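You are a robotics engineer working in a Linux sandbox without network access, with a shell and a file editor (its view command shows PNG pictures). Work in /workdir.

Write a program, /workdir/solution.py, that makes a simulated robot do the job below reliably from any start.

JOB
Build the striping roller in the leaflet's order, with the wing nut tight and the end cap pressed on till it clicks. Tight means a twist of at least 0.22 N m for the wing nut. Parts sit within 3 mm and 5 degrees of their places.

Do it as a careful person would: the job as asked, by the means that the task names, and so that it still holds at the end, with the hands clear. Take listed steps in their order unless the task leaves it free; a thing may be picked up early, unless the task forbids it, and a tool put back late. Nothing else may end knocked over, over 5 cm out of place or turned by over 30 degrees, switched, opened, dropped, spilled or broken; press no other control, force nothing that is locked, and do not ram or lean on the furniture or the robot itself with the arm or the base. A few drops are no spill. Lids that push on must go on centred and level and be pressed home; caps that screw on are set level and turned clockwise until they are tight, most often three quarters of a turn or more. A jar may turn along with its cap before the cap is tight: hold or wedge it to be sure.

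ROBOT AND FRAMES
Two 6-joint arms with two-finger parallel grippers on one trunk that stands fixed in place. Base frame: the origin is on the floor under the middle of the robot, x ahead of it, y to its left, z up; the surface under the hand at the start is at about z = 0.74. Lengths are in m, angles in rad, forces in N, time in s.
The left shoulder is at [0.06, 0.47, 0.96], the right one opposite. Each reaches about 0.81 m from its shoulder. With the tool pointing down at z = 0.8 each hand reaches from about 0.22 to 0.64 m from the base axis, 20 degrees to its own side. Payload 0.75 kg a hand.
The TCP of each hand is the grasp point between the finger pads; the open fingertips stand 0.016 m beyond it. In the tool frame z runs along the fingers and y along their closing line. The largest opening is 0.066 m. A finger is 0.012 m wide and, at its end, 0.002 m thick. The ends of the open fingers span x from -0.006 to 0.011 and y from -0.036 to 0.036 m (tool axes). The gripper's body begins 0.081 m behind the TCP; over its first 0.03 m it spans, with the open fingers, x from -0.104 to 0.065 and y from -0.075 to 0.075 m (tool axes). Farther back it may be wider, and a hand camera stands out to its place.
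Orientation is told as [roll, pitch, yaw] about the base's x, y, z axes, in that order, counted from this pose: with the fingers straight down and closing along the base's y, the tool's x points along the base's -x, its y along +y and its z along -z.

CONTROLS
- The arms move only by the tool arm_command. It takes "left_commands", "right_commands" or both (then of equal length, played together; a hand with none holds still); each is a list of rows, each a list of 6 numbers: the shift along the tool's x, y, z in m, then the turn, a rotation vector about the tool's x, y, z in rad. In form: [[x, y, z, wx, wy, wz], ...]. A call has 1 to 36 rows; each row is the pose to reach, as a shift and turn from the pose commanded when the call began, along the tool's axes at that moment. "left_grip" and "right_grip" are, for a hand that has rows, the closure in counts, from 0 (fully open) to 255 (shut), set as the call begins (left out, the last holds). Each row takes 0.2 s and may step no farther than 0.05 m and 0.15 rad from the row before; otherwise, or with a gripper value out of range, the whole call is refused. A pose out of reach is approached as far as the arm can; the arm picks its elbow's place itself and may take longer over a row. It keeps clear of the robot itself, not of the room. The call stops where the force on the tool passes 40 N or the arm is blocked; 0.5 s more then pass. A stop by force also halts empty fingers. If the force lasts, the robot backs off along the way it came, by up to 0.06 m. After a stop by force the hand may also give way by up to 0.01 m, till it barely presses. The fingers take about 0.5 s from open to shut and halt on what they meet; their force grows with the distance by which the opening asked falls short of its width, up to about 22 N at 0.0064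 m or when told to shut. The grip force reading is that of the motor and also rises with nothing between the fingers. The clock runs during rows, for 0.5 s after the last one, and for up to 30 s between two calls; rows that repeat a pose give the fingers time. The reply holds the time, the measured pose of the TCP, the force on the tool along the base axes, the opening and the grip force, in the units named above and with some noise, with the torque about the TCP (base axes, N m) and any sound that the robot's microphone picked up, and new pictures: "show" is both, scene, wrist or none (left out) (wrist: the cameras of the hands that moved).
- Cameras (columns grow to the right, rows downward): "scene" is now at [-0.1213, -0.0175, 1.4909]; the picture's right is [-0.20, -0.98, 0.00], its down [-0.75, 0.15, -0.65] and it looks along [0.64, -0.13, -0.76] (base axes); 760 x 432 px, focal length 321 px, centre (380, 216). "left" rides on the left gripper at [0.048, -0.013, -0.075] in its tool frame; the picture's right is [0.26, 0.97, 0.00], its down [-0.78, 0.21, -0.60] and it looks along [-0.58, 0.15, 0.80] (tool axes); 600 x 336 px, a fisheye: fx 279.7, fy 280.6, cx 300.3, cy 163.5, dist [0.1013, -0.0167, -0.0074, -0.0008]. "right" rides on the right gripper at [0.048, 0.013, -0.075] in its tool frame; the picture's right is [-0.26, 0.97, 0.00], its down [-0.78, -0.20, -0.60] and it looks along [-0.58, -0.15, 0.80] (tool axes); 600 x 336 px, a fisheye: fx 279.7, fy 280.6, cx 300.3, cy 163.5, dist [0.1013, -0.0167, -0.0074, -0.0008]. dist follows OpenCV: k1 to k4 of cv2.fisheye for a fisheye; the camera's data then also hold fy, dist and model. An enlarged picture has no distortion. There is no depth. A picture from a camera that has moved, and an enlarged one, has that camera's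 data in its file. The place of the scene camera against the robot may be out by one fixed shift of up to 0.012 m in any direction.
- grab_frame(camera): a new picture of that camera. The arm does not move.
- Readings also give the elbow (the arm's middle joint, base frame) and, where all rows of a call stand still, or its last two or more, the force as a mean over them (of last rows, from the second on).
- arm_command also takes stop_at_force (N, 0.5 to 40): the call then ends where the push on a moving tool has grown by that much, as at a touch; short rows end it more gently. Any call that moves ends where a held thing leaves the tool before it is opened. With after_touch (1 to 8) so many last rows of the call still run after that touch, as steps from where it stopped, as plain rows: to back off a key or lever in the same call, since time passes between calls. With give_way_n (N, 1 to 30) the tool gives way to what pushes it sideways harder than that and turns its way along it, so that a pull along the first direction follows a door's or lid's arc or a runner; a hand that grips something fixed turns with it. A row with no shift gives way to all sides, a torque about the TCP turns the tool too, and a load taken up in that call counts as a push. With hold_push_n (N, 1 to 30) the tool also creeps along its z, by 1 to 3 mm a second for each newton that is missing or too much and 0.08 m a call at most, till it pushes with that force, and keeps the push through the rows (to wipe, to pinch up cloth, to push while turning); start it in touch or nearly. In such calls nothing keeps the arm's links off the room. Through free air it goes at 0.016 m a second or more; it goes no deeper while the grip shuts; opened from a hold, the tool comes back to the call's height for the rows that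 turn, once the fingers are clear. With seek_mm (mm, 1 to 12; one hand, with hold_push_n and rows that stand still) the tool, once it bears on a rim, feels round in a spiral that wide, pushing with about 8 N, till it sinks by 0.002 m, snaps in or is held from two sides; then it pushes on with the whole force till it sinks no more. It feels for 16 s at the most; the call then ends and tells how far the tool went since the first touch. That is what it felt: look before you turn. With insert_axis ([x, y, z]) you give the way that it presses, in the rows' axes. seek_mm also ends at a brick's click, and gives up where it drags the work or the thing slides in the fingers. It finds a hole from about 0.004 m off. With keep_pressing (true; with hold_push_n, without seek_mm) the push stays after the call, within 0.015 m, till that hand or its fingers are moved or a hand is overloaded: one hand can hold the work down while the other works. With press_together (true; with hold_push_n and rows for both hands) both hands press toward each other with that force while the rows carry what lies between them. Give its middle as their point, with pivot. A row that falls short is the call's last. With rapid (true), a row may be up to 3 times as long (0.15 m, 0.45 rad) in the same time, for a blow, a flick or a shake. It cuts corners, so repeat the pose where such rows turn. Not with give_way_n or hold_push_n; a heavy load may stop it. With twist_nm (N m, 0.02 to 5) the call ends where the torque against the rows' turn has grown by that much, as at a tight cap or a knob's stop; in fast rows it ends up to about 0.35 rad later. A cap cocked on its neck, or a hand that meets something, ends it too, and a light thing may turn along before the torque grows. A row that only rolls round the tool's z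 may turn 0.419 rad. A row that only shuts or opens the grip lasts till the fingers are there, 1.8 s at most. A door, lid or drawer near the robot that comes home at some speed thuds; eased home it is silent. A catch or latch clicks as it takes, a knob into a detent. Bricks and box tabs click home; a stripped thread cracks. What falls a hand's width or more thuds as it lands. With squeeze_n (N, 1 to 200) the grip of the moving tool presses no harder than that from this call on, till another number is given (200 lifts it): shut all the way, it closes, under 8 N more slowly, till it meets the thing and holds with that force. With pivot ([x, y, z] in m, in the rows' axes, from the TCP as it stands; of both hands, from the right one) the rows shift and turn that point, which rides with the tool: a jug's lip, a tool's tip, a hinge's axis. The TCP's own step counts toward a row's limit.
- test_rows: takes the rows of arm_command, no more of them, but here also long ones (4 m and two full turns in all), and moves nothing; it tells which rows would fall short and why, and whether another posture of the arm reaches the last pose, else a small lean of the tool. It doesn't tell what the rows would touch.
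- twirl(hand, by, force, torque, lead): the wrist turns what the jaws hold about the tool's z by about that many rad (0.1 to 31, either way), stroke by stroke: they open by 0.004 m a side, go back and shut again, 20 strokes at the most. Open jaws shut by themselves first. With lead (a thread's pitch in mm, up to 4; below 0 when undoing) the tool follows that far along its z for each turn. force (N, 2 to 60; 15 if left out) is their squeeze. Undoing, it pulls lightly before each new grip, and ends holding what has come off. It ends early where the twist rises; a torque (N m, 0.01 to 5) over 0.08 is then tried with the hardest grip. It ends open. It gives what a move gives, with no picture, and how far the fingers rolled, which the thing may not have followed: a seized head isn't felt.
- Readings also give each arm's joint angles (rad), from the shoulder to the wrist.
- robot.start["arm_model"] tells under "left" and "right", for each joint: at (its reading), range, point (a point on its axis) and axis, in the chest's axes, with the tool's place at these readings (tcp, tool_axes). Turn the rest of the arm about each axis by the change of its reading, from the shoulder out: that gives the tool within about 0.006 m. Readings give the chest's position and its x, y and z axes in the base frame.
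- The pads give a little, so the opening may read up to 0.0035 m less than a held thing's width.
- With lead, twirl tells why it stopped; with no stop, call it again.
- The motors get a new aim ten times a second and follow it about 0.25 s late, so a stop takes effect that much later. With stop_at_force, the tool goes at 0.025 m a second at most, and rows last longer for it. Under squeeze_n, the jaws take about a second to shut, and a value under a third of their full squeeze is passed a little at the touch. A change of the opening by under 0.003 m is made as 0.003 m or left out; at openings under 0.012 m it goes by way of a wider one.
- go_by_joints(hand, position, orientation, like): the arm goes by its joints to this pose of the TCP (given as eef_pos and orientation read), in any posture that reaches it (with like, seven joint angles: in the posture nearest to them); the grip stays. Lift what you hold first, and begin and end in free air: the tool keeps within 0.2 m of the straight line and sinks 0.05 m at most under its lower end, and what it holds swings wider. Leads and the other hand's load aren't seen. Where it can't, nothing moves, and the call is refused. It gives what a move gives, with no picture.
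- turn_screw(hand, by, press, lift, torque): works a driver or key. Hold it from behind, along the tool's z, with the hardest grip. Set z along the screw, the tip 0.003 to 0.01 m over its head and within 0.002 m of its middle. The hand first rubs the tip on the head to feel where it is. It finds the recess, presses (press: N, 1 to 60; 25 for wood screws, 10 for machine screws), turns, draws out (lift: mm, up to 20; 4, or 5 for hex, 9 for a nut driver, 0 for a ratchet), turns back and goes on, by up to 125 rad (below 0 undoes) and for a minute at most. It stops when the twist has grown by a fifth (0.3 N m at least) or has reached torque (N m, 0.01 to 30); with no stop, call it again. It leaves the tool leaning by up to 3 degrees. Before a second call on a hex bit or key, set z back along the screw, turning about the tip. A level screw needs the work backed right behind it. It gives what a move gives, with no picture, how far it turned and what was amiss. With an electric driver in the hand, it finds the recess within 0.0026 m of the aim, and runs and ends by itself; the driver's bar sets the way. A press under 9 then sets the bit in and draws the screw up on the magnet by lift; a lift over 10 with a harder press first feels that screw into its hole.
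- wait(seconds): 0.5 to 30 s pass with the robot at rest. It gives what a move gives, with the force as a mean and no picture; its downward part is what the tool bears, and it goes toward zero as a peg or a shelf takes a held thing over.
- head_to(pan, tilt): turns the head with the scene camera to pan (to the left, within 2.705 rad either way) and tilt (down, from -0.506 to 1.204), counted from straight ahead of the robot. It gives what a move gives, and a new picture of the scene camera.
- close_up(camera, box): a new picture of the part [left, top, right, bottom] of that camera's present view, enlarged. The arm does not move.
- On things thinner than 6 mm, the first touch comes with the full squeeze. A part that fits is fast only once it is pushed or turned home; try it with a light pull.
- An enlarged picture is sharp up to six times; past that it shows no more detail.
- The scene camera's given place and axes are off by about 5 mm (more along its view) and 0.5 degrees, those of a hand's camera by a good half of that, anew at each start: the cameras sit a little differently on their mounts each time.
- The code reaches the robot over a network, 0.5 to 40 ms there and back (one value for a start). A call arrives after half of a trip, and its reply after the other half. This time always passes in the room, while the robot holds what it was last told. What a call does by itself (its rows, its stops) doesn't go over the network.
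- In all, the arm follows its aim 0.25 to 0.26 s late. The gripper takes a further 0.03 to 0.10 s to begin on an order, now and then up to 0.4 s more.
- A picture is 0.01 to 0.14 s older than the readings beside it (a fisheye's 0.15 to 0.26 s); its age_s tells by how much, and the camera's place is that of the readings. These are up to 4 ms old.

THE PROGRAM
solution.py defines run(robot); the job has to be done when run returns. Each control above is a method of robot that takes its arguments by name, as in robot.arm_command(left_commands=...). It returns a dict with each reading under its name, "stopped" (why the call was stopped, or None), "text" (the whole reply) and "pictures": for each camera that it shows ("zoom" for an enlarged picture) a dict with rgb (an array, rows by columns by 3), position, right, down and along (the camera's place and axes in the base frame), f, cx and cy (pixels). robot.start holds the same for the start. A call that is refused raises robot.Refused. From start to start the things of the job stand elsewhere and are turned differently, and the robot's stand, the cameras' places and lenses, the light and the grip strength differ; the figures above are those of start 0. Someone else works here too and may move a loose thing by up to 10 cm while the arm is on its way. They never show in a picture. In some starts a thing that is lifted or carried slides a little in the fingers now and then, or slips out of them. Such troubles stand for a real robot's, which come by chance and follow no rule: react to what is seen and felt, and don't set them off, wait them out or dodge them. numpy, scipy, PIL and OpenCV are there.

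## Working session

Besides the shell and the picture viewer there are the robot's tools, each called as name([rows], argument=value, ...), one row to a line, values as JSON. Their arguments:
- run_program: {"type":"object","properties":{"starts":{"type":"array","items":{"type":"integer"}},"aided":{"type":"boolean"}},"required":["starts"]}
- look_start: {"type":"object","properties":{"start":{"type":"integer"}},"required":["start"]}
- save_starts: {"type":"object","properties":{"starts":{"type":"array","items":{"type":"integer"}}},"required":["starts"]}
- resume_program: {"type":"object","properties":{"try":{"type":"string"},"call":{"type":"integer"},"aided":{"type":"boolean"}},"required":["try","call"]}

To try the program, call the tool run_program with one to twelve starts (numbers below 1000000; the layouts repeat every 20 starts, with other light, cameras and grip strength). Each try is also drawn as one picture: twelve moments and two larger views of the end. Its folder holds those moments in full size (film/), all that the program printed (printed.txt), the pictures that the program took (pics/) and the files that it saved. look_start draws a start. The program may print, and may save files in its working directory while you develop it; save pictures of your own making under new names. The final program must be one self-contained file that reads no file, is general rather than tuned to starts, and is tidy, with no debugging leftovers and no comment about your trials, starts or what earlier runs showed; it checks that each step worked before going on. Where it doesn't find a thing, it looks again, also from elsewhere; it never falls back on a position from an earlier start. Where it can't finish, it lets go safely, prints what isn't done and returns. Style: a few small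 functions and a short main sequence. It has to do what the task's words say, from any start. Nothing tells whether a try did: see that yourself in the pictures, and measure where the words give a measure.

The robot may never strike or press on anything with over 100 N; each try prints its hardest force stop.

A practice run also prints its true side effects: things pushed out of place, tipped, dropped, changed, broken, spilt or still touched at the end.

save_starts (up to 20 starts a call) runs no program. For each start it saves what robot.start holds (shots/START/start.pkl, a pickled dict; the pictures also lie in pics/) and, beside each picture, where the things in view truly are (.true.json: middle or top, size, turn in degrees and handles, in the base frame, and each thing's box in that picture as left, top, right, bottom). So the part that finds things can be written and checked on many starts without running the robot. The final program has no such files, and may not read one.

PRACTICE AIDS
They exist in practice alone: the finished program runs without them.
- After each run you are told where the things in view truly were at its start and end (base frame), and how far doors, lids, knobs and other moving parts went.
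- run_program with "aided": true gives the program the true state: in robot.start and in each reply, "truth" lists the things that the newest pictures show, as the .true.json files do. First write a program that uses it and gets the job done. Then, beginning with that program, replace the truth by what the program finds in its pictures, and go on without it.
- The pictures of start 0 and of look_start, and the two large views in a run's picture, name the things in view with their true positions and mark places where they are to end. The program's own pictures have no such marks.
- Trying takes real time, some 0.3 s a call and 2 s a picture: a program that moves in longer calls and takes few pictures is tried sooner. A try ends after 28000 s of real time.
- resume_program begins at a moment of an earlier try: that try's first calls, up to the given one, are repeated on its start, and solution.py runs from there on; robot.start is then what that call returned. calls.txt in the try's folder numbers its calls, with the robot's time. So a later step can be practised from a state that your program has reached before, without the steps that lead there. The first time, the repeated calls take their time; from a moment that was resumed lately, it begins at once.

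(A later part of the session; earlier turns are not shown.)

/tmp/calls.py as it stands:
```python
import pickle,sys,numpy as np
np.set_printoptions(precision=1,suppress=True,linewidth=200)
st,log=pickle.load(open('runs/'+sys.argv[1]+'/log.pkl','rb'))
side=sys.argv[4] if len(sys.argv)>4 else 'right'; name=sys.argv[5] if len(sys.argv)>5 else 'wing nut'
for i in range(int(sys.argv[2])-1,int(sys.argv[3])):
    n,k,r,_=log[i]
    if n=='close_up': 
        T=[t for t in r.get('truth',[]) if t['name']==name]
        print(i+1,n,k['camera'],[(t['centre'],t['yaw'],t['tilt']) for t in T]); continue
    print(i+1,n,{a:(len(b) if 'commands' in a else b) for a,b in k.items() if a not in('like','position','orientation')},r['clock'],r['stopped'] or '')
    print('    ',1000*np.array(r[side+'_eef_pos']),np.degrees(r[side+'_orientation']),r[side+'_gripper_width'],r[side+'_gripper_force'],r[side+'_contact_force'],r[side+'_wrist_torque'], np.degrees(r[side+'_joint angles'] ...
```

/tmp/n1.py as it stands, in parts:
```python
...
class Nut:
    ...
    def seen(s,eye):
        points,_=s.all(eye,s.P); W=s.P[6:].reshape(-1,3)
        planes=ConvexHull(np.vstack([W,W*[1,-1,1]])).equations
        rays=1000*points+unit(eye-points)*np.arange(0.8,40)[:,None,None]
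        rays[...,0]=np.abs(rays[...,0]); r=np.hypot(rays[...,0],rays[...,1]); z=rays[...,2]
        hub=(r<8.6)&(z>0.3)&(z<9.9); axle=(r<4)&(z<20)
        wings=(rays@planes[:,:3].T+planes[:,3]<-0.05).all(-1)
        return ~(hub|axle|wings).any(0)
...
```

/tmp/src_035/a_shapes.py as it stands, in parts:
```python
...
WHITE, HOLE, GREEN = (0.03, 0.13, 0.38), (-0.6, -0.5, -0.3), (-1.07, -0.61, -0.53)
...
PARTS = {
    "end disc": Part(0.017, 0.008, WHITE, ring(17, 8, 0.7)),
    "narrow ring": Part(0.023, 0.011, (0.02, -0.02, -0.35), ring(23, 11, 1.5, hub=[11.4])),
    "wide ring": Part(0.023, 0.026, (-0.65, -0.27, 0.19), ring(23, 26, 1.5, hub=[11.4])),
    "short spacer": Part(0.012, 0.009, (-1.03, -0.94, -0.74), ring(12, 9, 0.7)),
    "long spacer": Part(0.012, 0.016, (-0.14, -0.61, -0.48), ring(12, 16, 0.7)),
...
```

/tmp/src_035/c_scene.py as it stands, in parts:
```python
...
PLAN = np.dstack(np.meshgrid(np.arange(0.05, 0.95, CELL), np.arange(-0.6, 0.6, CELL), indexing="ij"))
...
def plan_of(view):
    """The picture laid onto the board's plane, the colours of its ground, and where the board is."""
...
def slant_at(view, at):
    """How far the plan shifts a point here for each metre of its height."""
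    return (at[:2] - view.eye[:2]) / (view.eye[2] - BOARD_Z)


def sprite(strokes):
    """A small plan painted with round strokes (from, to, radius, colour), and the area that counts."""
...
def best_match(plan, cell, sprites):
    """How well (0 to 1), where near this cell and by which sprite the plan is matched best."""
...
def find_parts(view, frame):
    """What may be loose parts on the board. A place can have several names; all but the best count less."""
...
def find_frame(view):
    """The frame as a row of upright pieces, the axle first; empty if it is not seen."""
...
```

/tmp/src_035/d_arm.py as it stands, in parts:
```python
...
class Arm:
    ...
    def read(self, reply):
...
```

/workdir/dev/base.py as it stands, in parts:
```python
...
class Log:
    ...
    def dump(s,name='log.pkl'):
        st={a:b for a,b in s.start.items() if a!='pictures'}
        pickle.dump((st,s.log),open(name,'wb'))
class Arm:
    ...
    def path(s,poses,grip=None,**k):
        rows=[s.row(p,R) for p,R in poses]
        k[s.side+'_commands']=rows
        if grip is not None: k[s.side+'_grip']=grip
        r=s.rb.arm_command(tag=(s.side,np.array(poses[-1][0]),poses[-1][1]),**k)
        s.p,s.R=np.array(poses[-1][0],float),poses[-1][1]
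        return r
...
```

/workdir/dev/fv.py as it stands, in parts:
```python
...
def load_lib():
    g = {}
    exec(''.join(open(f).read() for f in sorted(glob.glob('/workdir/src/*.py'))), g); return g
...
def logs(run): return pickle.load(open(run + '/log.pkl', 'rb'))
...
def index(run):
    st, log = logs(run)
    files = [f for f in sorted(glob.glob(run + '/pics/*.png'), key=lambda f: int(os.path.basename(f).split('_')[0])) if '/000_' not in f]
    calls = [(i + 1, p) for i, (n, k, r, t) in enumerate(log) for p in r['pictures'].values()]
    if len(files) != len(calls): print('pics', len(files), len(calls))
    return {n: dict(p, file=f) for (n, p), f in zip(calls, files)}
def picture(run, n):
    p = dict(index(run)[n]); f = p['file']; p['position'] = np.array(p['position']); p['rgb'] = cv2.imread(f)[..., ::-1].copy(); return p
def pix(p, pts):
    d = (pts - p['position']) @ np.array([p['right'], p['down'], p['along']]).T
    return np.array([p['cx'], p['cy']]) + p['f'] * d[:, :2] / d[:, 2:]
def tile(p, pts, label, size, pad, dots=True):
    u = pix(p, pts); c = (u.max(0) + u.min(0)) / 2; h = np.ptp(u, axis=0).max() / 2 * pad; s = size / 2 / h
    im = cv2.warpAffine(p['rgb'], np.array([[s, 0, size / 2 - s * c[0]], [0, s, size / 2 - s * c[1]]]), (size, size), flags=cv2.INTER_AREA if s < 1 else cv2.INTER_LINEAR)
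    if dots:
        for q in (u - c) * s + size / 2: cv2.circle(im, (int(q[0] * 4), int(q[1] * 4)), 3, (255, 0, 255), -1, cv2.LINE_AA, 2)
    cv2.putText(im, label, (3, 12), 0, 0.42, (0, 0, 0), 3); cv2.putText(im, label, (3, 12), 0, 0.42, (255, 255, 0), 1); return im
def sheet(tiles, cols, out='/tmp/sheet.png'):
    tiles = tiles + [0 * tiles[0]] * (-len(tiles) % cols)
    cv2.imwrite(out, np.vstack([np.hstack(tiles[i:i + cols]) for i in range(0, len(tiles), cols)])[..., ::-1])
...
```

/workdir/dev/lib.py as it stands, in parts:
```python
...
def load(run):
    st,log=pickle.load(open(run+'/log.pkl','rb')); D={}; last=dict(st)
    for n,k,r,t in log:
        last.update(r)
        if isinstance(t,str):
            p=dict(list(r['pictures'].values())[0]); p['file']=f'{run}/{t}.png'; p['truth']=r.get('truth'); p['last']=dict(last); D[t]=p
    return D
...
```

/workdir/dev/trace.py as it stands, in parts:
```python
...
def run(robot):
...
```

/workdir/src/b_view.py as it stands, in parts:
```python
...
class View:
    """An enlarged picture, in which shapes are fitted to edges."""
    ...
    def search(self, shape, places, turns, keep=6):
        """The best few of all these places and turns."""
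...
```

```bash
cd /workdir; cat > /tmp/s1.py <<'E'
import sys; sys.path.insert(0,'/workdir/dev')
from fv import *
from multiprocessing import Pool
G=load_lib(); globals().update(G)
def one(run):
    st,log=logs(run); I=index(run); out=[]; frame=None
    ns=[n for n in I if log[n-1][0]=='close_up' and log[n-1][1]['camera']=='scene']
    frame=find_frame(View(picture(run,ns[0]))); last=None
    for n in ns:
        T=[t for t in log[n-1][2]['truth'] if t['name']=='wing nut' and t['centre'][2]<0.77]
        if not T: continue
        key=(tuple(T[0]['centre']),tuple(np.round(I[n]['along'],1)))
        if key==last: continue
        last=key; p=picture(run,n); th=find_parts(View(p),frame); c=np.array(T[0]['centre'])
        near=[t for t in th if np.linalg.norm((t.at-c)[:2])<0.03]
        s=max([t.score for t in near if t.name=='wing nut']+[0]); b=max(near,key=lambda t:t.score) if near else None
        out.append((s,tile(p,c+np.array([[.02,.02,0],[-.02,-.02,0],[.02,-.02,0],[-.02,.02,0]]),'%s %.2f %s'%(run.split('start')[1],s,b.name[:5] if b else ''),116,1.2,False)))
    return out
if __name__=='__main__':
    R=sum(Pool(6).map(one,sorted(glob.glob('runs/03[58]_*'))),[]); R.sort(key=lambda r:r[0]); print(len(R)); sheet([r[1] for r in R][:72],12)
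E
nproc; OMP_NUM_THREADS=1 python3 /tmp/s1.py
```

```text
2
149
```

View /tmp/sheet.png

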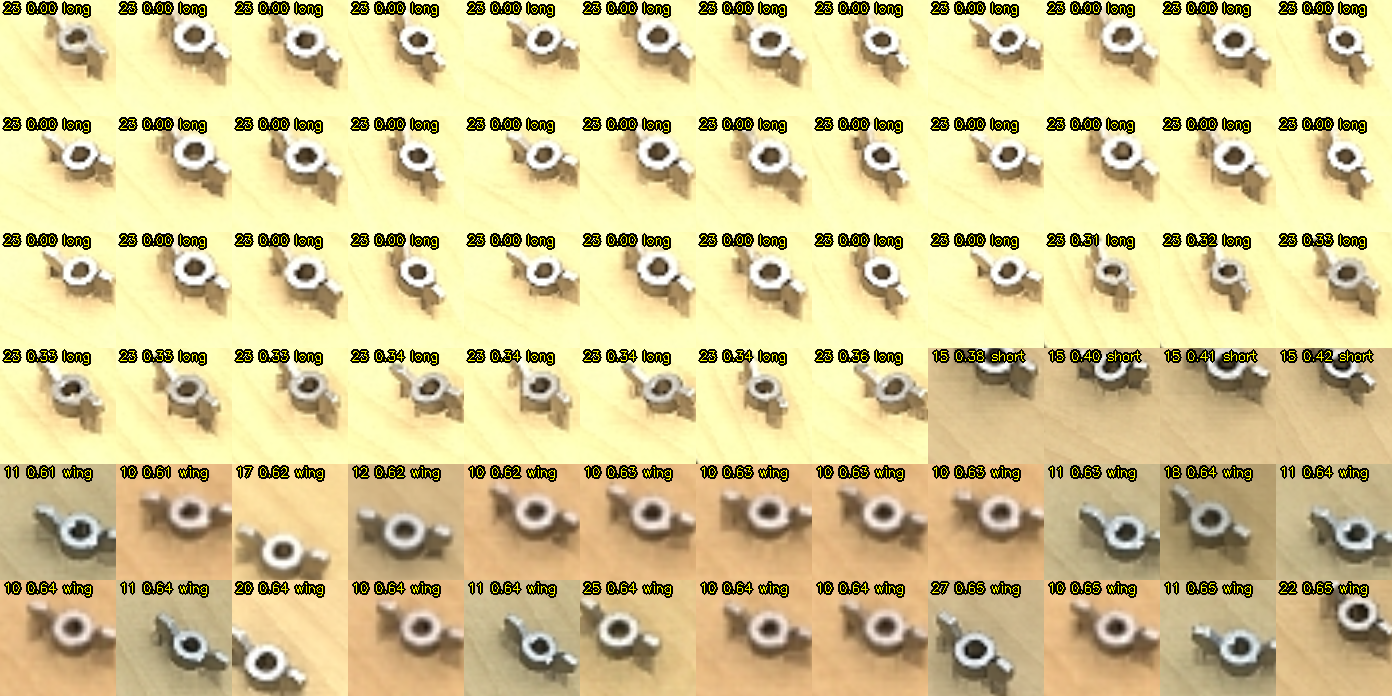

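```bash
cd /workdir; cat > /tmp/s2.py <<'E'
import sys; sys.path.insert(0,'/workdir/dev')
from fv import *
G=load_lib(); globals().update(G)
import os
if not os.path.exists('/tmp/nutplans.pkl'):
    D=[]
    for run in sorted(glob.glob('runs/03[58]_*')):
        st,log=logs(run); I=index(run); seen=set()
        for n in [n for n in I if log[n-1][0]=='close_up' and log[n-1][1]['camera']=='scene']:
            T=[t for t in log[n-1][2]['truth'] if t['name']=='wing nut' and t['centre'][2]<0.77]
            if not T: continue
            key=(tuple(np.round(T[0]['centre'],2)),tuple(np.round(I[n]['along'],1)))
            if key in seen: continue
            seen.add(key); v=View(picture(run,n)); plan,ground,board=plan_of(v); plan-=ground
            un=cv2.GaussianBlur(np.linalg.norm(plan,axis=2),(0,0),5); c=np.array(T[0]['centre'][:2])
            m=un*(np.linalg.norm(PLAN-c,axis=2)<0.035); cell=np.array(np.unravel_index(m.argmax(),m.shape))
            D.append((run.split('start')[1],plan,cell,slant_at(v,PLAN[tuple(cell)]),m.max(),board[tuple(cell)]))
    pickle.dump(D,open('/tmp/nutplans.pkl','wb'))
D=pickle.load(open('/tmp/nutplans.pkl','rb'))
print([(d[0],round(float(d[4]),2),bool(d[5])) for d in D])
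def sprites(slant,side,topc,wingc):
    top=0.0052*slant; ws=[0.017*np.array([np.cos(a),np.sin(a)]) for a in np.radians(np.arange(0,180,20))]
    return [sprite([(top-w,top+w,0.004,np.array(wingc)),(-top,top,0.009,np.array(side)),(top,top,0.009,np.array(topc)),(top,top,0.0042,HOLE)]) for w in ws]
c=np.array(PARTS['wing nut'].colour)
for lab,V in dict(now=[(c-.25,c,c)],white=[(c-.25,WHITE,c)],mid=[(c-.25,c+.25,c)],both=[(c-.25,c,c),(c-.25,WHITE,c)],mid2=[(c-.35,c+.3,c-.1)],mid3=[(c-.25,c+.35,c)]).items():
    S=np.array([best_match(d[1],d[2],sum((sprites(d[3],*v) for v in V),[]))[0] for d in D]); print(lab,np.sort(S)[:8].round(2),np.median(S).round(2))
E
OMP_NUM_THREADS=1 python3 /tmp/s2.py
```

```text
[('10', 0.31, True), ('10', 0.37, True), ('10', 0.36, True), ('10', 0.37, True), ('11', 0.35, True), ('11', 0.39, True), ('11', 0.39, True), ('11', 0.4, True), ('11', 0.4, True), ('11', 0.39, True), ('12', 0.33, True), ('12', 0.36, True), ('13', 0.36, True), ('13', 0.39, True), ('14', 0.33, True), ('14', 0.33, True), ('14', 0.33, True), ('14', 0.34, True), ('15', 0.41, False), ('15', 0.42, True), ('15', 0.42, True), ('15', 0.43, True), ('15', 0.43, True), ('16', 0.34, True), ('17', 0.32, True), ('17', 0.36, True), ('18', 0.33, True), ('18', 0.35, True), ('19', 0.34, True), ('20', 0.36, True), ('20', 0.38, True), ('21', 0.35, True), ('21', 0.36, True), ('21', 0.34, True), ('21', 0.37, True), ('22', 0.41, False), ('22', 0.41, True), ('23', 0.36, True), ('23', 0.39, True), ('23', 0.38, True), ('23', 0.38, True), ('23', 0.38, True), ('23', 0.39, True), ('23', 0.4, True), ('23', 0.38, True), ('24', 0.33, True), ('25', 0.35, True), ('25', 0.36, True), ('26', 0.31, True), ('26', 0.34, True), ('27', 0.36, True), ('27', 0.39, True), ('28', 0.35, True), ('29', 0.34, True), ('29', 0.33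, True)]
now [0.31 0.36 0.43 0.44 0.44 0.45 0.5  0.52] 0.66
white [0.33 0.35 0.39 0.41 0.41 0.42 0.42 0.43] 0.7
mid [0.33 0.37 0.45 0.45 0.46 0.47 0.49 0.51] 0.72
both [0.33 0.36 0.43 0.44 0.44 0.45 0.5  0.52] 0.74
mid2 [0.3  0.34 0.46 0.46 0.47 0.48 0.49 0.51] 0.73
mid3 [0.33 0.36 0.44 0.45 0.45 0.46 0.47 0.49] 0.73
```

```bash
cd /workdir; python3 - <<'E'
import sys; sys.path.insert(0,'/workdir/dev')
from fv import *
run='runs/038_start28'; st,log=logs(run); I=index(run)
ns=[n for n in I if log[n-1][0]=='close_up' and log[n-1][1]['camera']=='scene']
T=[]
for run,n in (('runs/038_start28',619),('runs/038_start23',948)):
    p=picture(run,n); im=p['rgb'].copy(); P=pickle.loads(list(pickle.load(open(run+'/points.pkl','rb')).values())[0][1]); fr=P[1]['frame']
    ax=fr[0][2]; d=(fr[-1][2]-ax); d/=np.linalg.norm(d); s=np.cross([0,0,1],d); print(ax,d)
    k=4; c=pix(p,(ax+0.1*d+[0,0,0.05])[None])[0]; M=np.array([[k,0,350-k*c[0]],[0,k,350-k*c[1]]],float); im=cv2.warpAffine(im,M,(700,700),flags=cv2.INTER_CUBIC)
    for z,col in ((0,(255,0,0)),(0.086,(0,255,255))):
        for a in np.arange(0,0.21,0.02):
            for b in (-0.02,0,0.02):
                u=pix(p,(ax+a*d+b*s+[0,0,z])[None])[0]*k+M[:,2]; cv2.circle(im,(int(u[0]),int(u[1])),2,col,-1)
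    T.append(im)
sheet(T,2)
E
python3 /tmp/calls.py 038_start28 623 625 | cut -c1-200
```

```text
[ 0.58753472 -0.04049483  0.752     ] [-0.64367748 -0.76529687  0.        ]
[ 0.61310758 -0.04494141  0.752     ] [-0.63740677 -0.77052749  0.        ]
623 arm_command {'right_commands': 7} 769.1 
     [473.4 -70.2 806. ] [  1.2 -42.8  42.3] 0.0655 0.0 [-4.8, -5.0, 3.2] [0.19, -0.14, -0.04] [44.  36.8  0.  98.2  0.8  2.3  0.5]
624 close_up right [([0.488, 0.127, 0.76], -135.0, 0)]
625 arm_command {'right_commands': 4} 770.4 stopped in row 4 (right hand): the force on the tool passed its limit at 46 N (the readings are from after the stop); the commanded pose is now the measured
     [474.2 -63.5 797.1] [  3.6 -43.8  39.3] 0.0655 0.0 [-6.7, -4.3, 5.4] [-0.38, -0.54, -0.82] [44.5 38.6  0.  97.4  1.1  0.1  2.6]
```

View /tmp/sheet.png

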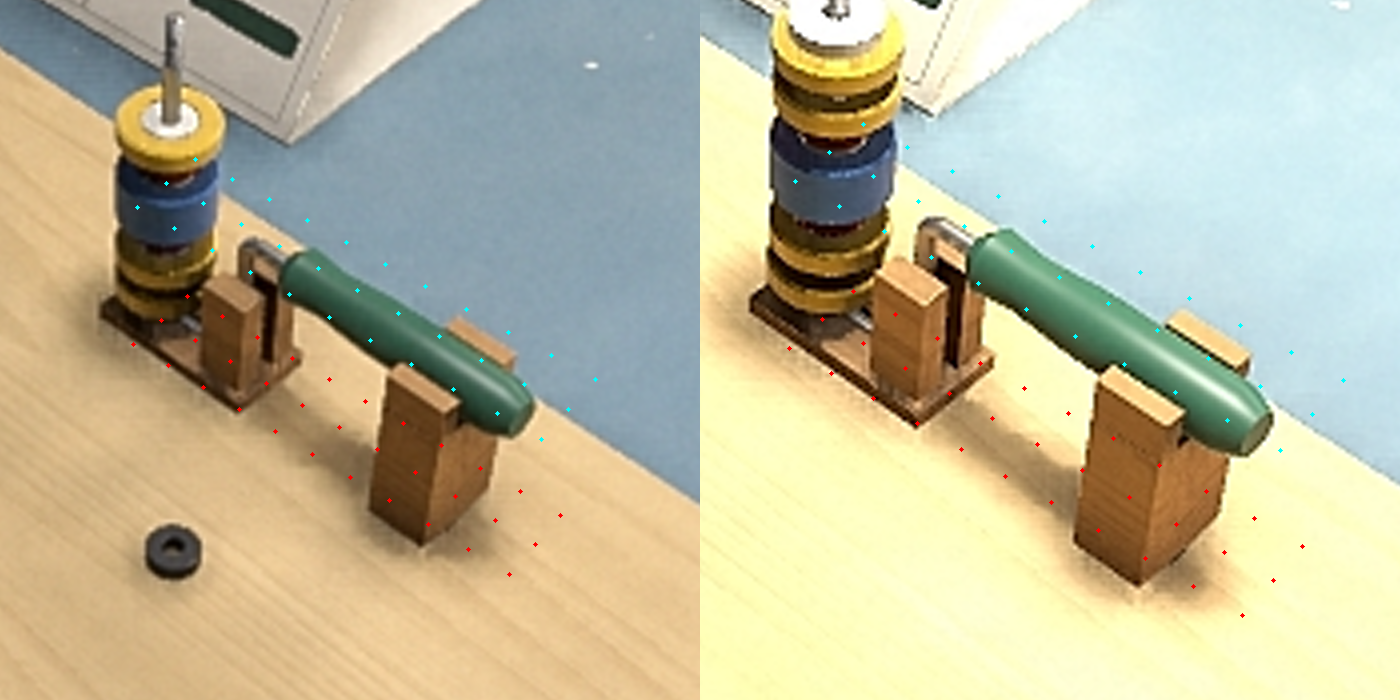

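```bash
cd /workdir; cat > /tmp/st2.py <<'E'
import re,glob,sys,numpy as np
for f in sorted(glob.glob('runs/03[258]_*/log.txt')):
    s=open(f).read()
    if 'POINT tighten' not in s: continue
    a,b=s.rsplit('POINT tighten',1); b=b.split('POINT end cap')[0]
    g=re.findall(r'gauge .*gap (\S+) .*\(\[(.*?)\], (\S+), (\S+)\)',a)[-1]; G=float(g[3])
    prev=None; tot=0; pend=None; rows=[]
    for l in b.split('\n'):
        m=re.search(r'#(\d+) t(\d+) see_nut f\d+ .*tip (\[.*?\]) wings (\S+) gap (\S+) \(\[.*, (\S+)\], \S+ (\S+)\)',l)
        if m:
            y=float(m[7]); d=0 if prev is None else (prev-y+90)%360-90; tot+=d
            if prev is None: first=y
            prev=y
            if pend: rows.append((*pend,d,tot-2160)); pend=None
            cur=(int(m[1]),eval(m[3]),float(m[4]),y); continue
        m=re.search(r'sweep f\d+ \[\] (\S+) -> (\S+) (\S+) (\[.*?\]) (\[.*?\])',l)
        if m and float(m[3])<0.06: pend=((cur[3]-38.3-float(m[1])+45)%180-45,float(m[1])-float(m[2]),float(m[3])*1000,eval(m[5])[2])
    if not rows or rows[-1][-1]<-200 and max(r[-1] for r in rows)<-200: continue
    free=[r for r in rows if r[-1]<-150 and r[2]<20]
    print(f[5:-8],'gauge',G,g[0],g[1][-5:],'first',first,'free hub %.2f+-%.2f'%(np.mean([r[3] for r in free]),np.std([r[3] for r in free])),'lost %.1f'%np.median([r[1]-r[4] for r in free]))
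    print('     ',' | '.join('th%.0f s%.0f t%.0f w%.0f: %.2f @%.0f'%(r[0],r[1],r[4],r[2],r[3],r[5]) for r in [r for r in rows if r[-1]>-110][:6]))
E
python3 /tmp/st2.py
```

```text
032_start1 gauge 39.0 -9.5 0.927 first 44.0 free hub 0.12+-0.02 lost 0.5
      th95 s66 t66 w41: 0.13 @-56 | th29 s66 t56 w18: 0.78 @0 | th-21 s60 t0 w18: 0.89 @0 | th-27 s66 t0 w18: 0.93 @0 | th-26 s65 t0 w18: 0.93 @0 | th-27 s66 t0 w18: 0.88 @0
032_start7 gauge 35.0 -10.1 0.926 first 36.0 free hub 0.17+-0.01 lost 0.0
      th93 s66 t69 w41: 0.14 @-59 | th24 s66 t60 w17: 0.82 @1 | th-17 s47 t0 w17: 0.84 @1 | th-23 s53 t0 w17: 0.76 @1 | th-23 s53 t0 w17: 0.79 @1 | th-23 s53 t0 w17: 0.84 @1
035_start11 gauge 58.0 -9.2 0.926 first 58.0 free hub 0.14+-0.03 lost -1.5
      th-21 s45 t44 w16: 0.11 @-107 | th94 s66 t65 w40: 0.15 @-42 | th29 s66 t70 w16: 0.40 @28 | th-22 s47 t13 w4: 0.49 @41 | th-20 s32 t0 w16: 0.09 @41
035_start12 gauge 58.0 -9.2 0.926 first 58.0 free hub 0.14+-0.02 lost -2.0
      th-21 s45 t45 w16: 0.12 @-106 | th93 s66 t65 w40: 0.08 @-41 | th28 s66 t67 w16: 0.42 @26 | th-20 s47 t0 w16: 0.35 @26 | th-19 s46 t0 w16: 0.37 @26 | th-19 s46 t1 w16: 0.33 @27
035_start13 gauge 42.0 -7.0 0.929 first 42.0 free hub 0.11+-0.04 lost -2.0
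      th93 s66 t67 w40: 0.12 @-55 | th26 s66 t67 w16: 0.36 @12 | th-18 s43 t12 w16: 0.16 @24 | th-18 s31 t0 w7: 0.07 @24 | th-18 s31 t3 w4: 0.49 @27 | th-18 s28 t3 w6: 0.18 @30
035_start15 gauge 36.0 -10.1 0.926 first 36.0 free hub 0.13+-0.02 lost -2.0
      th92 s66 t68 w40: 0.15 @-59 | th24 s66 t68 w16: 0.31 @9 | th-21 s43 t13 w16: 0.14 @22 | th-21 s30 t0 w16: 0.16 @22 | th-21 s30 t0 w16: 0.14 @22 | th-21 s30 t3 w3: 0.45 @25
035_start17 gauge 55.0 -8.1 0.928 first 55.0 free hub 0.11+-0.02 lost -3.0
      th95 s66 t64 w40: 0.15 @-47 | th31 s66 t70 w16: 0.31 @23 | th-21 s48 t10 w16: 0.11 @33 | th-16 s33 t0 w16: 0.11 @33 | th-18 s35 t7 w4: 0.46 @40 | th-18 s28 t2 w3: 0.29 @42
038_start18 gauge 32.0 -10.4 0.921 first -3.0 free hub 0.14+-0.02 lost 0.0
      th87 s76 t75 w40: 0.11 @-91 | th12 s76 t64 w16: 0.20 @-27 | th-13 s37 t29 w17: 0.27 @2 | th99 s76 t6 w16: 0.34 @8 | th-15 s38 t29 w17: 0.32 @3 | th-15 s45 t40 w16: 0.32 @7
038_start20 gauge 28.0 -9.5 0.927 first -9.0 free hub 0.15+-0.03 lost -2.0
      th88 s76 t75 w40: 0.16 @-98 | th13 s76 t64 w16: 0.16 @-34 | th-10 s35 t41 w16: 0.25 @7 | th94 s76 t7 w16: 0.21 @8
038_start22 gauge 18.0 -5.9  0.93 first -17.0 free hub 0.17+-0.04 lost 4.0
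      th83 s76 t74 w41: 0.18 @-102 | th9 s76 t62 w16: 0.18 @-40 | th-16 s39 t37 w16: 0.33 @-3
038_start25 gauge 35.0 -10.5 0.926 first -1.0 free hub 0.14+-0.03 lost -2.0
      th85 s76 t76 w41: 0.13 @-86 | th9 s76 t63 w16: 0.12 @-23 | th-15 s37 t36 w16: 0.29 @13 | th-17 s18 t18 w16: 0.28 @16 | th-18 s21 t20 w16: 0.23 @16 | th-17 s23 t24 w16: 0.26 @17
038_start26 gauge 26.0 -7.4 0.928 first -12.0 free hub 0.15+-0.02 lost 2.5
      th85 s76 t76 w40: 0.17 @-97 | th9 s76 t62 w16: 0.15 @-35 | th-13 s36 t39 w16: 0.22 @4 | th87 s75 t3 w16: -0.17 @9 | th83 s76 t0 w16: -0.10 @9 | th88 s46 t-28 w16: 0.28 @6
038_start27 gauge 28.0 -11.7 0.925 first -9.0 free hub 0.16+-0.04 lost 1.0
      th89 s70 t73 w40: 0.17 @-95 | th10 s76 t65 w16: 0.19 @-30 | th-15 s36 t38 w16: 0.32 @8 | th-14 s17 t17 w16: 0.27 @5 | th90 s76 t5 w16: 0.33 @10 | th-15 s17 t16 w16: 0.28 @5
038_start29 gauge 16.0 -3.4 0.933 first -20.0 free hub 0.14+-0.02 lost -2.0
      th13 s84 t77 w16: 0.08 @-36 | th-13 s33 t35 w16: 0.23 @-1 | th85 s80 t6 w16: 0.25 @5 | th86 s70 t-1 w16: 0.08 @7 | th81 s77 t3 w17: -0.24 @9 | th84 s71 t-2 w16: 0.06 @7
```

```bash
cd /workdir; wc -l src/*.py; cat build.sh; cat src/a_shapes.py src/b_view.py
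```

```text
  163 src/a_shapes.py
  184 src/b_view.py
  111 src/c_scene.py
  202 src/d_arm.py
  187 src/e_hand.py
  140 src/f_fetch.py
  181 src/g_mount.py
  112 src/h_nut.py
   21 src/i_run.py
 1301 total
cd /workdir; cat src/*.py "$@" > solution.py; python3 -m pyflakes solution.py 2>/dev/null; cd /tmp && python3 -c "exec(open('/workdir/solution.py').read())"
"""Builds the striping roller: rings and spacers onto the axle, then the wing nut and the end cap.

The arms' readings are off by many millimetres, so the scene camera only tells roughly where things
lie. Every fine move goes by the hand cameras, which fit the outlines of parts, axle and fingers.
The right hand mounts all parts. The left hand passes on what lies too far away and watches the axle
from the side. Lengths are in metres and angles in degrees, unless a comment says otherwise.
"""
import re
from collections import namedtuple
from contextlib import suppress
from copy import copy

import cv2
import numpy as np
from scipy.ndimage import gaussian_filter1d
from scipy.spatial import ConvexHull
from scipy.spatial.transform import Rotation

LEAFLET = ["end disc", "narrow ring", "short spacer", "narrow ring", "long spacer", "wide ring",
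           "long spacer", "narrow ring", "short spacer", "narrow ring", "end disc", "wing nut", "end cap"]

BOARD_Z = 0.752  # top of the parts board
AXLE_HEIGHT = 0.175  # the axle's tip over the board
AXLE_LENGTH = 0.163  # from its collar to its tip
HANDLE_HEIGHT = 0.075  # the handle's middle over the board
HANDLE_TO_AXLE = 0.125
PITCH = 0.00125
TILT = 45  # the hands lean this far from upright, or they would not reach the axle
STEEP = 5  # the left hand's lean when it has to turn the wing nut
CARRY_Z = BOARD_Z + AXLE_HEIGHT + 0.045
UP = np.array([0.0, 0.0, 1.0])


class Hitch(Exception):
    """A step went wrong and may be tried again. A second argument is a thing that was not found."""


class Stop(Hitch):
    """A move ended early."""


def unit(v):
    return v / np.linalg.norm(v, axis=-1, keepdims=True)


def turn(vector):
    return Rotation.from_rotvec(vector).as_matrix()


def rotvec(matrix):
    return Rotation.from_matrix(matrix).as_rotvec()


def wrap(angle):
    """The angle of a line, between -90 and 90 degrees."""
    return (angle + 90) % 180 - 90


def heading(v):
    return np.degrees(np.arctan2(v[1], v[0]))


def distance_to(points, a, b):
    """From the points to the line that runs from a to b."""
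    share = np.clip((points - a) @ (b - a) / ((b - a) @ (b - a) + 1e-12), 0, 1)
    return np.linalg.norm(points - a - share[..., None] * (b - a), axis=-1)


# ---------------------------------------------------------------------------------------- shapes
# A shape gives points and tangents of the edges that an eye sees. Shapes are drawn up in mm.

def segments(lines, count):
    lines = np.array(lines, float) / 1000
    share = (np.arange(count)[:, None] + 0.5) / count
    points = np.vstack([a + (b - a) * share for a, b in lines])
    return points, np.repeat(unit(lines[:, 1] - lines[:, 0]), count, axis=0)


class Wire:
    """Edges that do not depend on the point of view."""

    def __init__(self, points, tangents):
        self.points, self.tangents = points, tangents

    def edges(self, eye):
        return self.points, self.tangents


class Turned:
    """A round part: its side from z to z, and its front arcs and whole circles as (radius, z)."""

    def __init__(self, radius, side, arcs=(), circles=()):
        self.radius, self.side, self.arcs, self.circles = radius, side, arcs, circles

    def edges(self, eye):
        facing = np.arctan2(eye[1], eye[0])
        half = np.arccos(min(0.99, self.radius / 1000 / np.hypot(*eye[:2])))
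        sides = [[(self.radius * np.cos(a), self.radius * np.sin(a), z) for z in self.side]
                 for a in (facing - half, facing + half)]
        pieces = [segments(sides, int(8 + 0.6 * np.ptp(self.side)))]
        for span, curves in ((half, self.arcs), (np.pi, self.circles)):
            for r, z in curves:
                count = int(8 + 2.2 * span * r ** 0.75)
                a = facing + span * ((2 * np.arange(count) + 1) / count - 1)
                pieces.append((np.c_[r * np.cos(a), r * np.sin(a), np.full(count, z)] / 1000,
                               np.c_[-np.sin(a), np.cos(a), 0 * a]))
        return [np.vstack(column) for column in zip(*pieces)]


class WingNut(Turned):
    """A hub with two wings along x; hub, wings and axle hide each other."""
    WING = [(8.8, 9.6), (8.8, 2.2), (13.9, 3.3), (21, 11.2), (20, 17.3), (13.2, 17.3), (7.8, 10.3)]
    BOUNDS = ConvexHull(WING).equations

    def edges(self, eye):
        faces = [[(end * r, y, z) for r, z in pair]
                 for end in (-1, 1) for y in (-1.8, 1.8) for pair in zip(self.WING, self.WING[1:])]
        corners = [[(end * r, y, z) for y in (-1.8, 1.8)] for end in (-1, 1) for r, z in self.WING[3:6]]
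        points, tangents = map(np.vstack, zip(super().edges(eye), segments(faces, 4), segments(corners, 2)))
        rays = 1000 * points + unit(eye - points) * np.arange(0.8, 40)[:, None, None]
        x, y, z = np.abs(rays[..., 0]), np.abs(rays[..., 1]), rays[..., 2]
        hub = (np.hypot(x, y) < 8.6) & (z > 0.3) & (z < 10)
        axle = (np.hypot(x, y) < 4) & (z < 20)
        wings = (y < 1.75) & (np.dstack([x, z, np.ones_like(x)]) @ self.BOUNDS.T < -0.05).all(axis=2)
        seen = ~(hub | axle | wings).any(axis=0)
        return points[seen], tangents[seen]


def ring(radius, height, chamfer, hub=()):
    return Turned(radius, (chamfer, height - chamfer),
                  arcs=[(radius, height - chamfer), (radius, chamfer), (radius - chamfer, 0)],
                  circles=[(radius - chamfer, height), (4.4, height - 0.6), *((r, height) for r in hub)])


def rod(length, with_tip=True):
    """The top of the axle, with its origin at the tip."""
    tip = ([(4, -1.7), (4, -26)][:1 + (length > 0.026)], [(3, 0)]) if with_tip else ()
    return Turned(4, (-1000 * min(length, 0.06), -1.7), *tip)


# The ends of the open fingers in tool axes, from the middle between their lower corners.
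FINGERS = Wire(*segments([[(x, side * (33 + y), z) for x, y, z in line] for side in (-1, 1) for line in (
    [(0, 1.5, 0), (1, 8.5, -11)], [(0, 0, 0), (-9.7, 0, -0.2)], [(-9.7, 0, -0.2), (-15, 1.3, -13.8)])], 12))

# Colours are logarithms of red, green and blue against those of the board.
WHITE, HOLE, GREEN = (0.03, 0.13, 0.38), (-0.6, -0.5, -0.3), (-1.07, -0.61, -0.53)
Part = namedtuple("Part", "radius height colour shape")
PARTS = {
    "end disc": Part(0.017, 0.008, WHITE, ring(17, 8, 0.7)),
    "narrow ring": Part(0.023, 0.011, (0.02, -0.02, -0.35), ring(23, 11, 1.5, hub=[11.4])),
    "wide ring": Part(0.023, 0.026, (-0.65, -0.27, 0.19), ring(23, 26, 1.5, hub=[11.4])),
    "short spacer": Part(0.012, 0.009, (-1.03, -0.94, -0.74), ring(12, 9, 0.7)),
    "long spacer": Part(0.012, 0.016, (-0.14, -0.61, -0.48), ring(12, 16, 0.7)),
    "wing nut": Part(0.009, 0.0104, (-0.44, -0.39, -0.21),
                     WingNut(9, (0.8, 9.6), [(9, 9.6), (9, 0.8)], [(8.3, 10.4), (5, 10.4)])),
    "end cap": Part(0.008, 0.0136, (0.01, -0.24, -0.47), Turned(8, (0.5, 13.6), [(8, 13.6), (8, 8.7), (8, 0.4)])),
}


def span_of(name):
    return 0.021 if name == "wing nut" else PARTS[name].radius


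# -------------------------------------------------------------------------------------- pictures

Fit = namedtuple("Fit", "score at axes")  # score: about the share of the edges that were found
FREE, STIFF = 0.002, 0.04  # how firmly a fit keeps to the turn that it began with


def score_of(fit):
    return fit.score


class View:
    """An enlarged picture, in which shapes are fitted to edges."""

    def __init__(self, picture):
        self.eye = np.array(picture["position"])
        self.axes = np.array([picture["right"], picture["down"], picture["along"]])
        self.focal, self.centre = picture["f"], np.array([picture["cx"], picture["cy"]])
        self.sharp = np.log(picture["rgb"].astype(np.float32) + 30)
        self.smooth = cv2.GaussianBlur(self.sharp, (0, 0), 1.2)

    def pixel(self, points):
        d = (points - self.eye) @ self.axes.T
        return self.centre + self.focal * d[..., :2] / d[..., 2:]

    def shows(self, pixels):
        return ((pixels > 3) & (pixels < np.array(self.sharp.shape[1::-1]) - 4)).all(axis=-1)

    @staticmethod
    def sample(image, pixels):
        return cv2.remap(image, pixels.astype(np.float32), None, cv2.INTER_LINEAR, borderMode=cv2.BORDER_REPLICATE)

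    def without(self, backdrop):
        """This view with everything blurred that an earlier one from the same place has shown too."""
        grid = np.dstack(np.meshgrid(*map(np.arange, self.sharp.shape[1::-1])))
        far = self.eye + np.dstack([(grid - self.centre) / self.focal, np.ones(grid.shape[:2])]) @ self.axes
        before = backdrop.sample(backdrop.smooth, backdrop.pixel(far))
        before += np.median((self.smooth - before)[::8, ::8], axis=(0, 1))
        alike = np.clip(self.smooth, cv2.erode(before, np.ones((7, 7))), cv2.dilate(before, np.ones((7, 7))))
        new = np.clip(np.linalg.norm(self.smooth - alike, axis=2, keepdims=True) / 0.08 - 0.6, 0, 1)
        view = copy(self)
        view.smooth = new * self.smooth + (1 - new) * cv2.blur(before, (61, 61))
        return view

    def follow(self, backdrop, axle):
        """Moves the axle sideways to where its top looks as it did in an earlier view from the same place."""
        side = unit(np.cross(axle.axes[:, 2], axle.at - self.eye))
        across, down = np.arange(-70, 71) / 10000, np.linspace(0.005, 0.015, 40)
        strip = axle.at + across[:, None] * side - down[:, None, None] * axle.axes[:, 2]
        now, before = (view.sample(view.smooth, view.pixel(strip)).mean(axis=0) for view in (self, backdrop))
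        misfits = [np.var(now[i:i + 81] - before[30:111], axis=0).sum() for i in range(61)]
        alike = min(misfits) < 0.2 * np.var(before[30:111], axis=0).sum()
        return axle._replace(at=axle.at + alike * across[40 + np.argmin(misfits)] * side)

    def outline(self, shape, at, axes):
        """The shape's edge points as offsets from its origin and as pixels, and their normals."""
        points, tangents = shape.edges((self.eye - at) @ axes)
        offsets = points @ axes.T
        pixels = self.pixel(at + offsets)
        along = unit(self.pixel(at + offsets + 1e-4 * tangents @ axes.T) - pixels)
        return offsets, pixels, np.c_[-along[:, 1], along[:, 0]]

    def uncovered(self, shape, at, axes, inside):
        """The shape without the edges behind a body; inside tells it for points in the shape's axes."""
        eye = (self.eye - at) @ axes
        points, tangents = shape.edges(eye)
        seen = ~inside(points + unit(eye - points) * np.arange(0, 0.06, 0.001)[:, None, None]).any(axis=0)
        return Wire(points[seen], tangents[seen])

    def lattice(self, at, across, deep, layers=5):
        """Places around at: a millimetre apart across the line of sight, in a few layers along it."""
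        sight = at - self.eye
        side = unit(np.cross(sight, UP))
        steps = np.arange(-across, across + 1e-9, 0.001)
        a, b, d = (g.reshape(-1, 1) for g in np.meshgrid(steps, steps, np.linspace(-deep, deep, layers)))
        return self.eye + (sight + a * side + b * np.cross(unit(sight), side)) * (1 + d / np.linalg.norm(sight))

    def edge_maps(self, scale):
        """How near each pixel is to an edge, for each of twelve directions."""
        small = cv2.resize(self.smooth, None, fx=scale, fy=scale, interpolation=cv2.INTER_AREA)
        gx, gy = cv2.Sobel(small, -1, 1, 0) / 8, cv2.Sobel(small, -1, 0, 1) / 8
        power = np.array([((gx * np.cos(a) + gy * np.sin(a)) ** 2).sum(axis=2) for a in np.arange(12) * np.pi / 12])
        top = power.max(axis=0)
        edges = ((power > 0.88 * top) * top / (top + 0.035 ** 2)).astype(np.float32)
        maps = np.array([cv2.GaussianBlur(cv2.dilate(e, np.ones((3, 3))), (0, 0), 1.2) for e in edges])
        maps[:, [0, -1]] = maps[:, :, [0, -1]] = 0
        return maps

    def search(self, shape, places, turns, keep=6):
        """The best few of all these places and turns."""
        middle = places.mean(axis=0)
        scale = min(1, 2500 * np.linalg.norm(middle - self.eye) / self.focal)
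        maps = self.edge_maps(scale)
        seen = ((places - self.eye) @ self.axes.T).astype(np.float32)[:, None]
        centre = ((self.centre + 0.5) * scale).astype(np.float32)
        scores = []
        for axes in turns:
            offsets, _, normals = (column[::2] for column in self.outline(shape, middle, axes))
            direction = np.round(np.arctan2(normals[:, 1], normals[:, 0]) * 12 / np.pi).astype(int) % 12
            offsets = (offsets @ self.axes.T).astype(np.float32)
            zoom = np.float32(self.focal * scale) / (seen[..., 2] + offsets[:, 2])
            u, v = (np.clip((seen[..., i] + offsets[:, i]) * zoom + centre[i], 0, maps.shape[2 - i] - 1).astype(np.int32)
                    for i in (0, 1))
            scores.append(maps[direction, v, u].mean(axis=1))
        best, which, fits = np.max(scores, axis=0), np.argmax(scores, axis=0), []
        for _ in range(keep):
            i = best.argmax()
            fits.append(Fit(best[i], places[i], turns[which[i]]))
            best[np.linalg.norm(places - places[i], axis=1) < 0.0032] = -1
        return fits

    def nearest_edges(self, pixels, normals, reach):
        """How far along each normal the likeliest edge lies, and its weight."""
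        steps = np.arange(-int(2.5 * reach) - 2, int(2.5 * reach) + 3)
        profile = self.sample(self.smooth, pixels[:, None] + normals[:, None] * steps[:, None])
        slope = np.linalg.norm(profile[:, 2:] - profile[:, :-2], axis=2) / 2
        before, here, after = slope[:, :-2], slope[:, 1:-1], slope[:, 2:]
        peak = (here > before) & (here >= after)
        offset = steps[2:-2] + peak * 0.5 * (before - after) / np.minimum(before + after - 2 * here, -1e-9)
        weight = peak * here ** 2 / (here ** 2 + 0.02 ** 2) * np.exp(-0.5 * (offset / reach) ** 2)
        return offset[np.arange(len(offset)), weight.argmax(axis=1)], weight.max(axis=1)

    def refine(self, shape, first, stiffness):
        """Pulls the shape onto the edges near it."""
        _, at, axes = first
        for reach in np.geomspace(0.001, 0.00012, 12):
            offsets, pixels, normals = self.outline(shape, at, axes)
            scale = self.focal / np.linalg.norm(at - self.eye)
            error, weight = self.nearest_edges(pixels, normals, max(reach * scale, 1))
            inside = self.shows(pixels)
            weight = weight * inside
            moves = [*np.eye(3), *(np.cross(axis, offsets) for axis in np.eye(3))]
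            slopes = np.array([((self.pixel(at + offsets + 1e-5 * m) - pixels) * normals).sum(axis=1) * 1e5
                               for m in moves])
            prior = (np.r_[[0.01] * 3, np.ones(3) * stiffness] * scale) ** 2
            back = np.r_[first.at - at, rotvec(first.axes @ axes.T)]
            step = np.linalg.solve(slopes * weight @ slopes.T + np.diag(prior), slopes @ (weight * error) + prior * back)
            at, axes = at + step[:3], turn(step[3:]) @ axes
        return Fit(weight.sum() / max(inside.sum(), 0.6 * len(weight)), at, axes)

    def best(self, shape, places, turns, stiffness=FREE):
        return max((self.refine(shape, fit, stiffness) for fit in self.search(shape, places, turns)), key=score_of)

    def locate(self, shape, at, axes, across, deep=None, leans=(0,), spins=(0,), stiffness=FREE):
        """The best fit within across and deep of this pose, leaning (in rad) and spun as listed."""
        ahead = unit((at - self.eye) * [1, 1, 0])
        turns = [turn(a * ahead + b * np.cross(ahead, UP)) @ axes @ turn(np.radians(spin) * UP)
                 for a in leans for b in leans for spin in spins]
        return self.best(shape, self.lattice(at, across, deep or across), turns, stiffness)

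    def coloured_as(self, part, fit):
        """Whether the fit's top is as warm or as cold in colour as the part, which tells parts of one width apart."""
        a, r = np.linspace(0, 2 * np.pi, 30), 0.75 * part.radius
        top = fit.at + np.c_[r * np.cos(a), r * np.sin(a), np.full(30, part.height)] @ fit.axes.T
        red, _, blue = np.median(self.sample(self.smooth, self.pixel(top)[None])[0], axis=0)
        return red - blue > 0.22 if part.colour[0] > part.colour[2] else red - blue < 0.4

    def onto_thread(self, fit):
        """Moves a rod's tip to the distance and height at which the thread's ripple shows."""
        eye = (self.eye - fit.at) @ fit.axes
        around = np.arctan2(eye[1], eye[0]) + np.linspace(-0.7, 0.7, 7)[:, None]
        z = np.arange(-0.07, 0.04, 0.0002)
        front = np.stack(np.broadcast_arrays(0.004 * np.cos(around), 0.004 * np.sin(around), z), axis=-1)
        shade = self.sample(self.sharp, self.pixel(fit.at + front @ fit.axes.T)).mean(axis=(0, 2))
        scales = np.arange(0.8, 1.25, 0.005)
        waves = (shade - gaussian_filter1d(shade, 4)) * np.exp(2j * np.pi * z * scales[:, None] / PITCH)
        best = np.abs(waves.sum(axis=1)).argmax()
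        ripple = np.abs(gaussian_filter1d(waves[best], 6))
        length = int(122 / scales[best])
        window = np.r_[-np.ones(40), np.ones(length), -np.ones(40)]
        match = np.correlate(ripple / (ripple + 0.3 * ripple.max() + 1e-9) - 0.3, window, "valid") / len(window)
        tip = fit.at + (z[match.argmax() + 40 + length] + 0.0017) * fit.axes[:, 2]
        return Fit(match.max(), self.eye + (tip - self.eye) * scales[best], fit.axes)

    def locate_axle(self, at, axes, within, leans, bare):
        """The axle's tip, and whether its thread was seen."""
        shape, ahead = rod(bare), unit((at - self.eye) * [1, 1, 0])
        fits = self.search(shape, self.lattice(at, within, within, 9), [turn(a * ahead) @ axes for a in leans])
        thread = max(map(self.onto_thread, fits), key=score_of)
        if thread.score < 0.26:
            return max((self.refine(shape, fit, STIFF) for fit in fits), key=score_of), False
        turns = [turn(a * ahead) @ thread.axes for a in (-0.02, 0, 0.02)]
        return self.best(shape, self.lattice(thread.at, 0.002, 0.001), turns, STIFF), True
```

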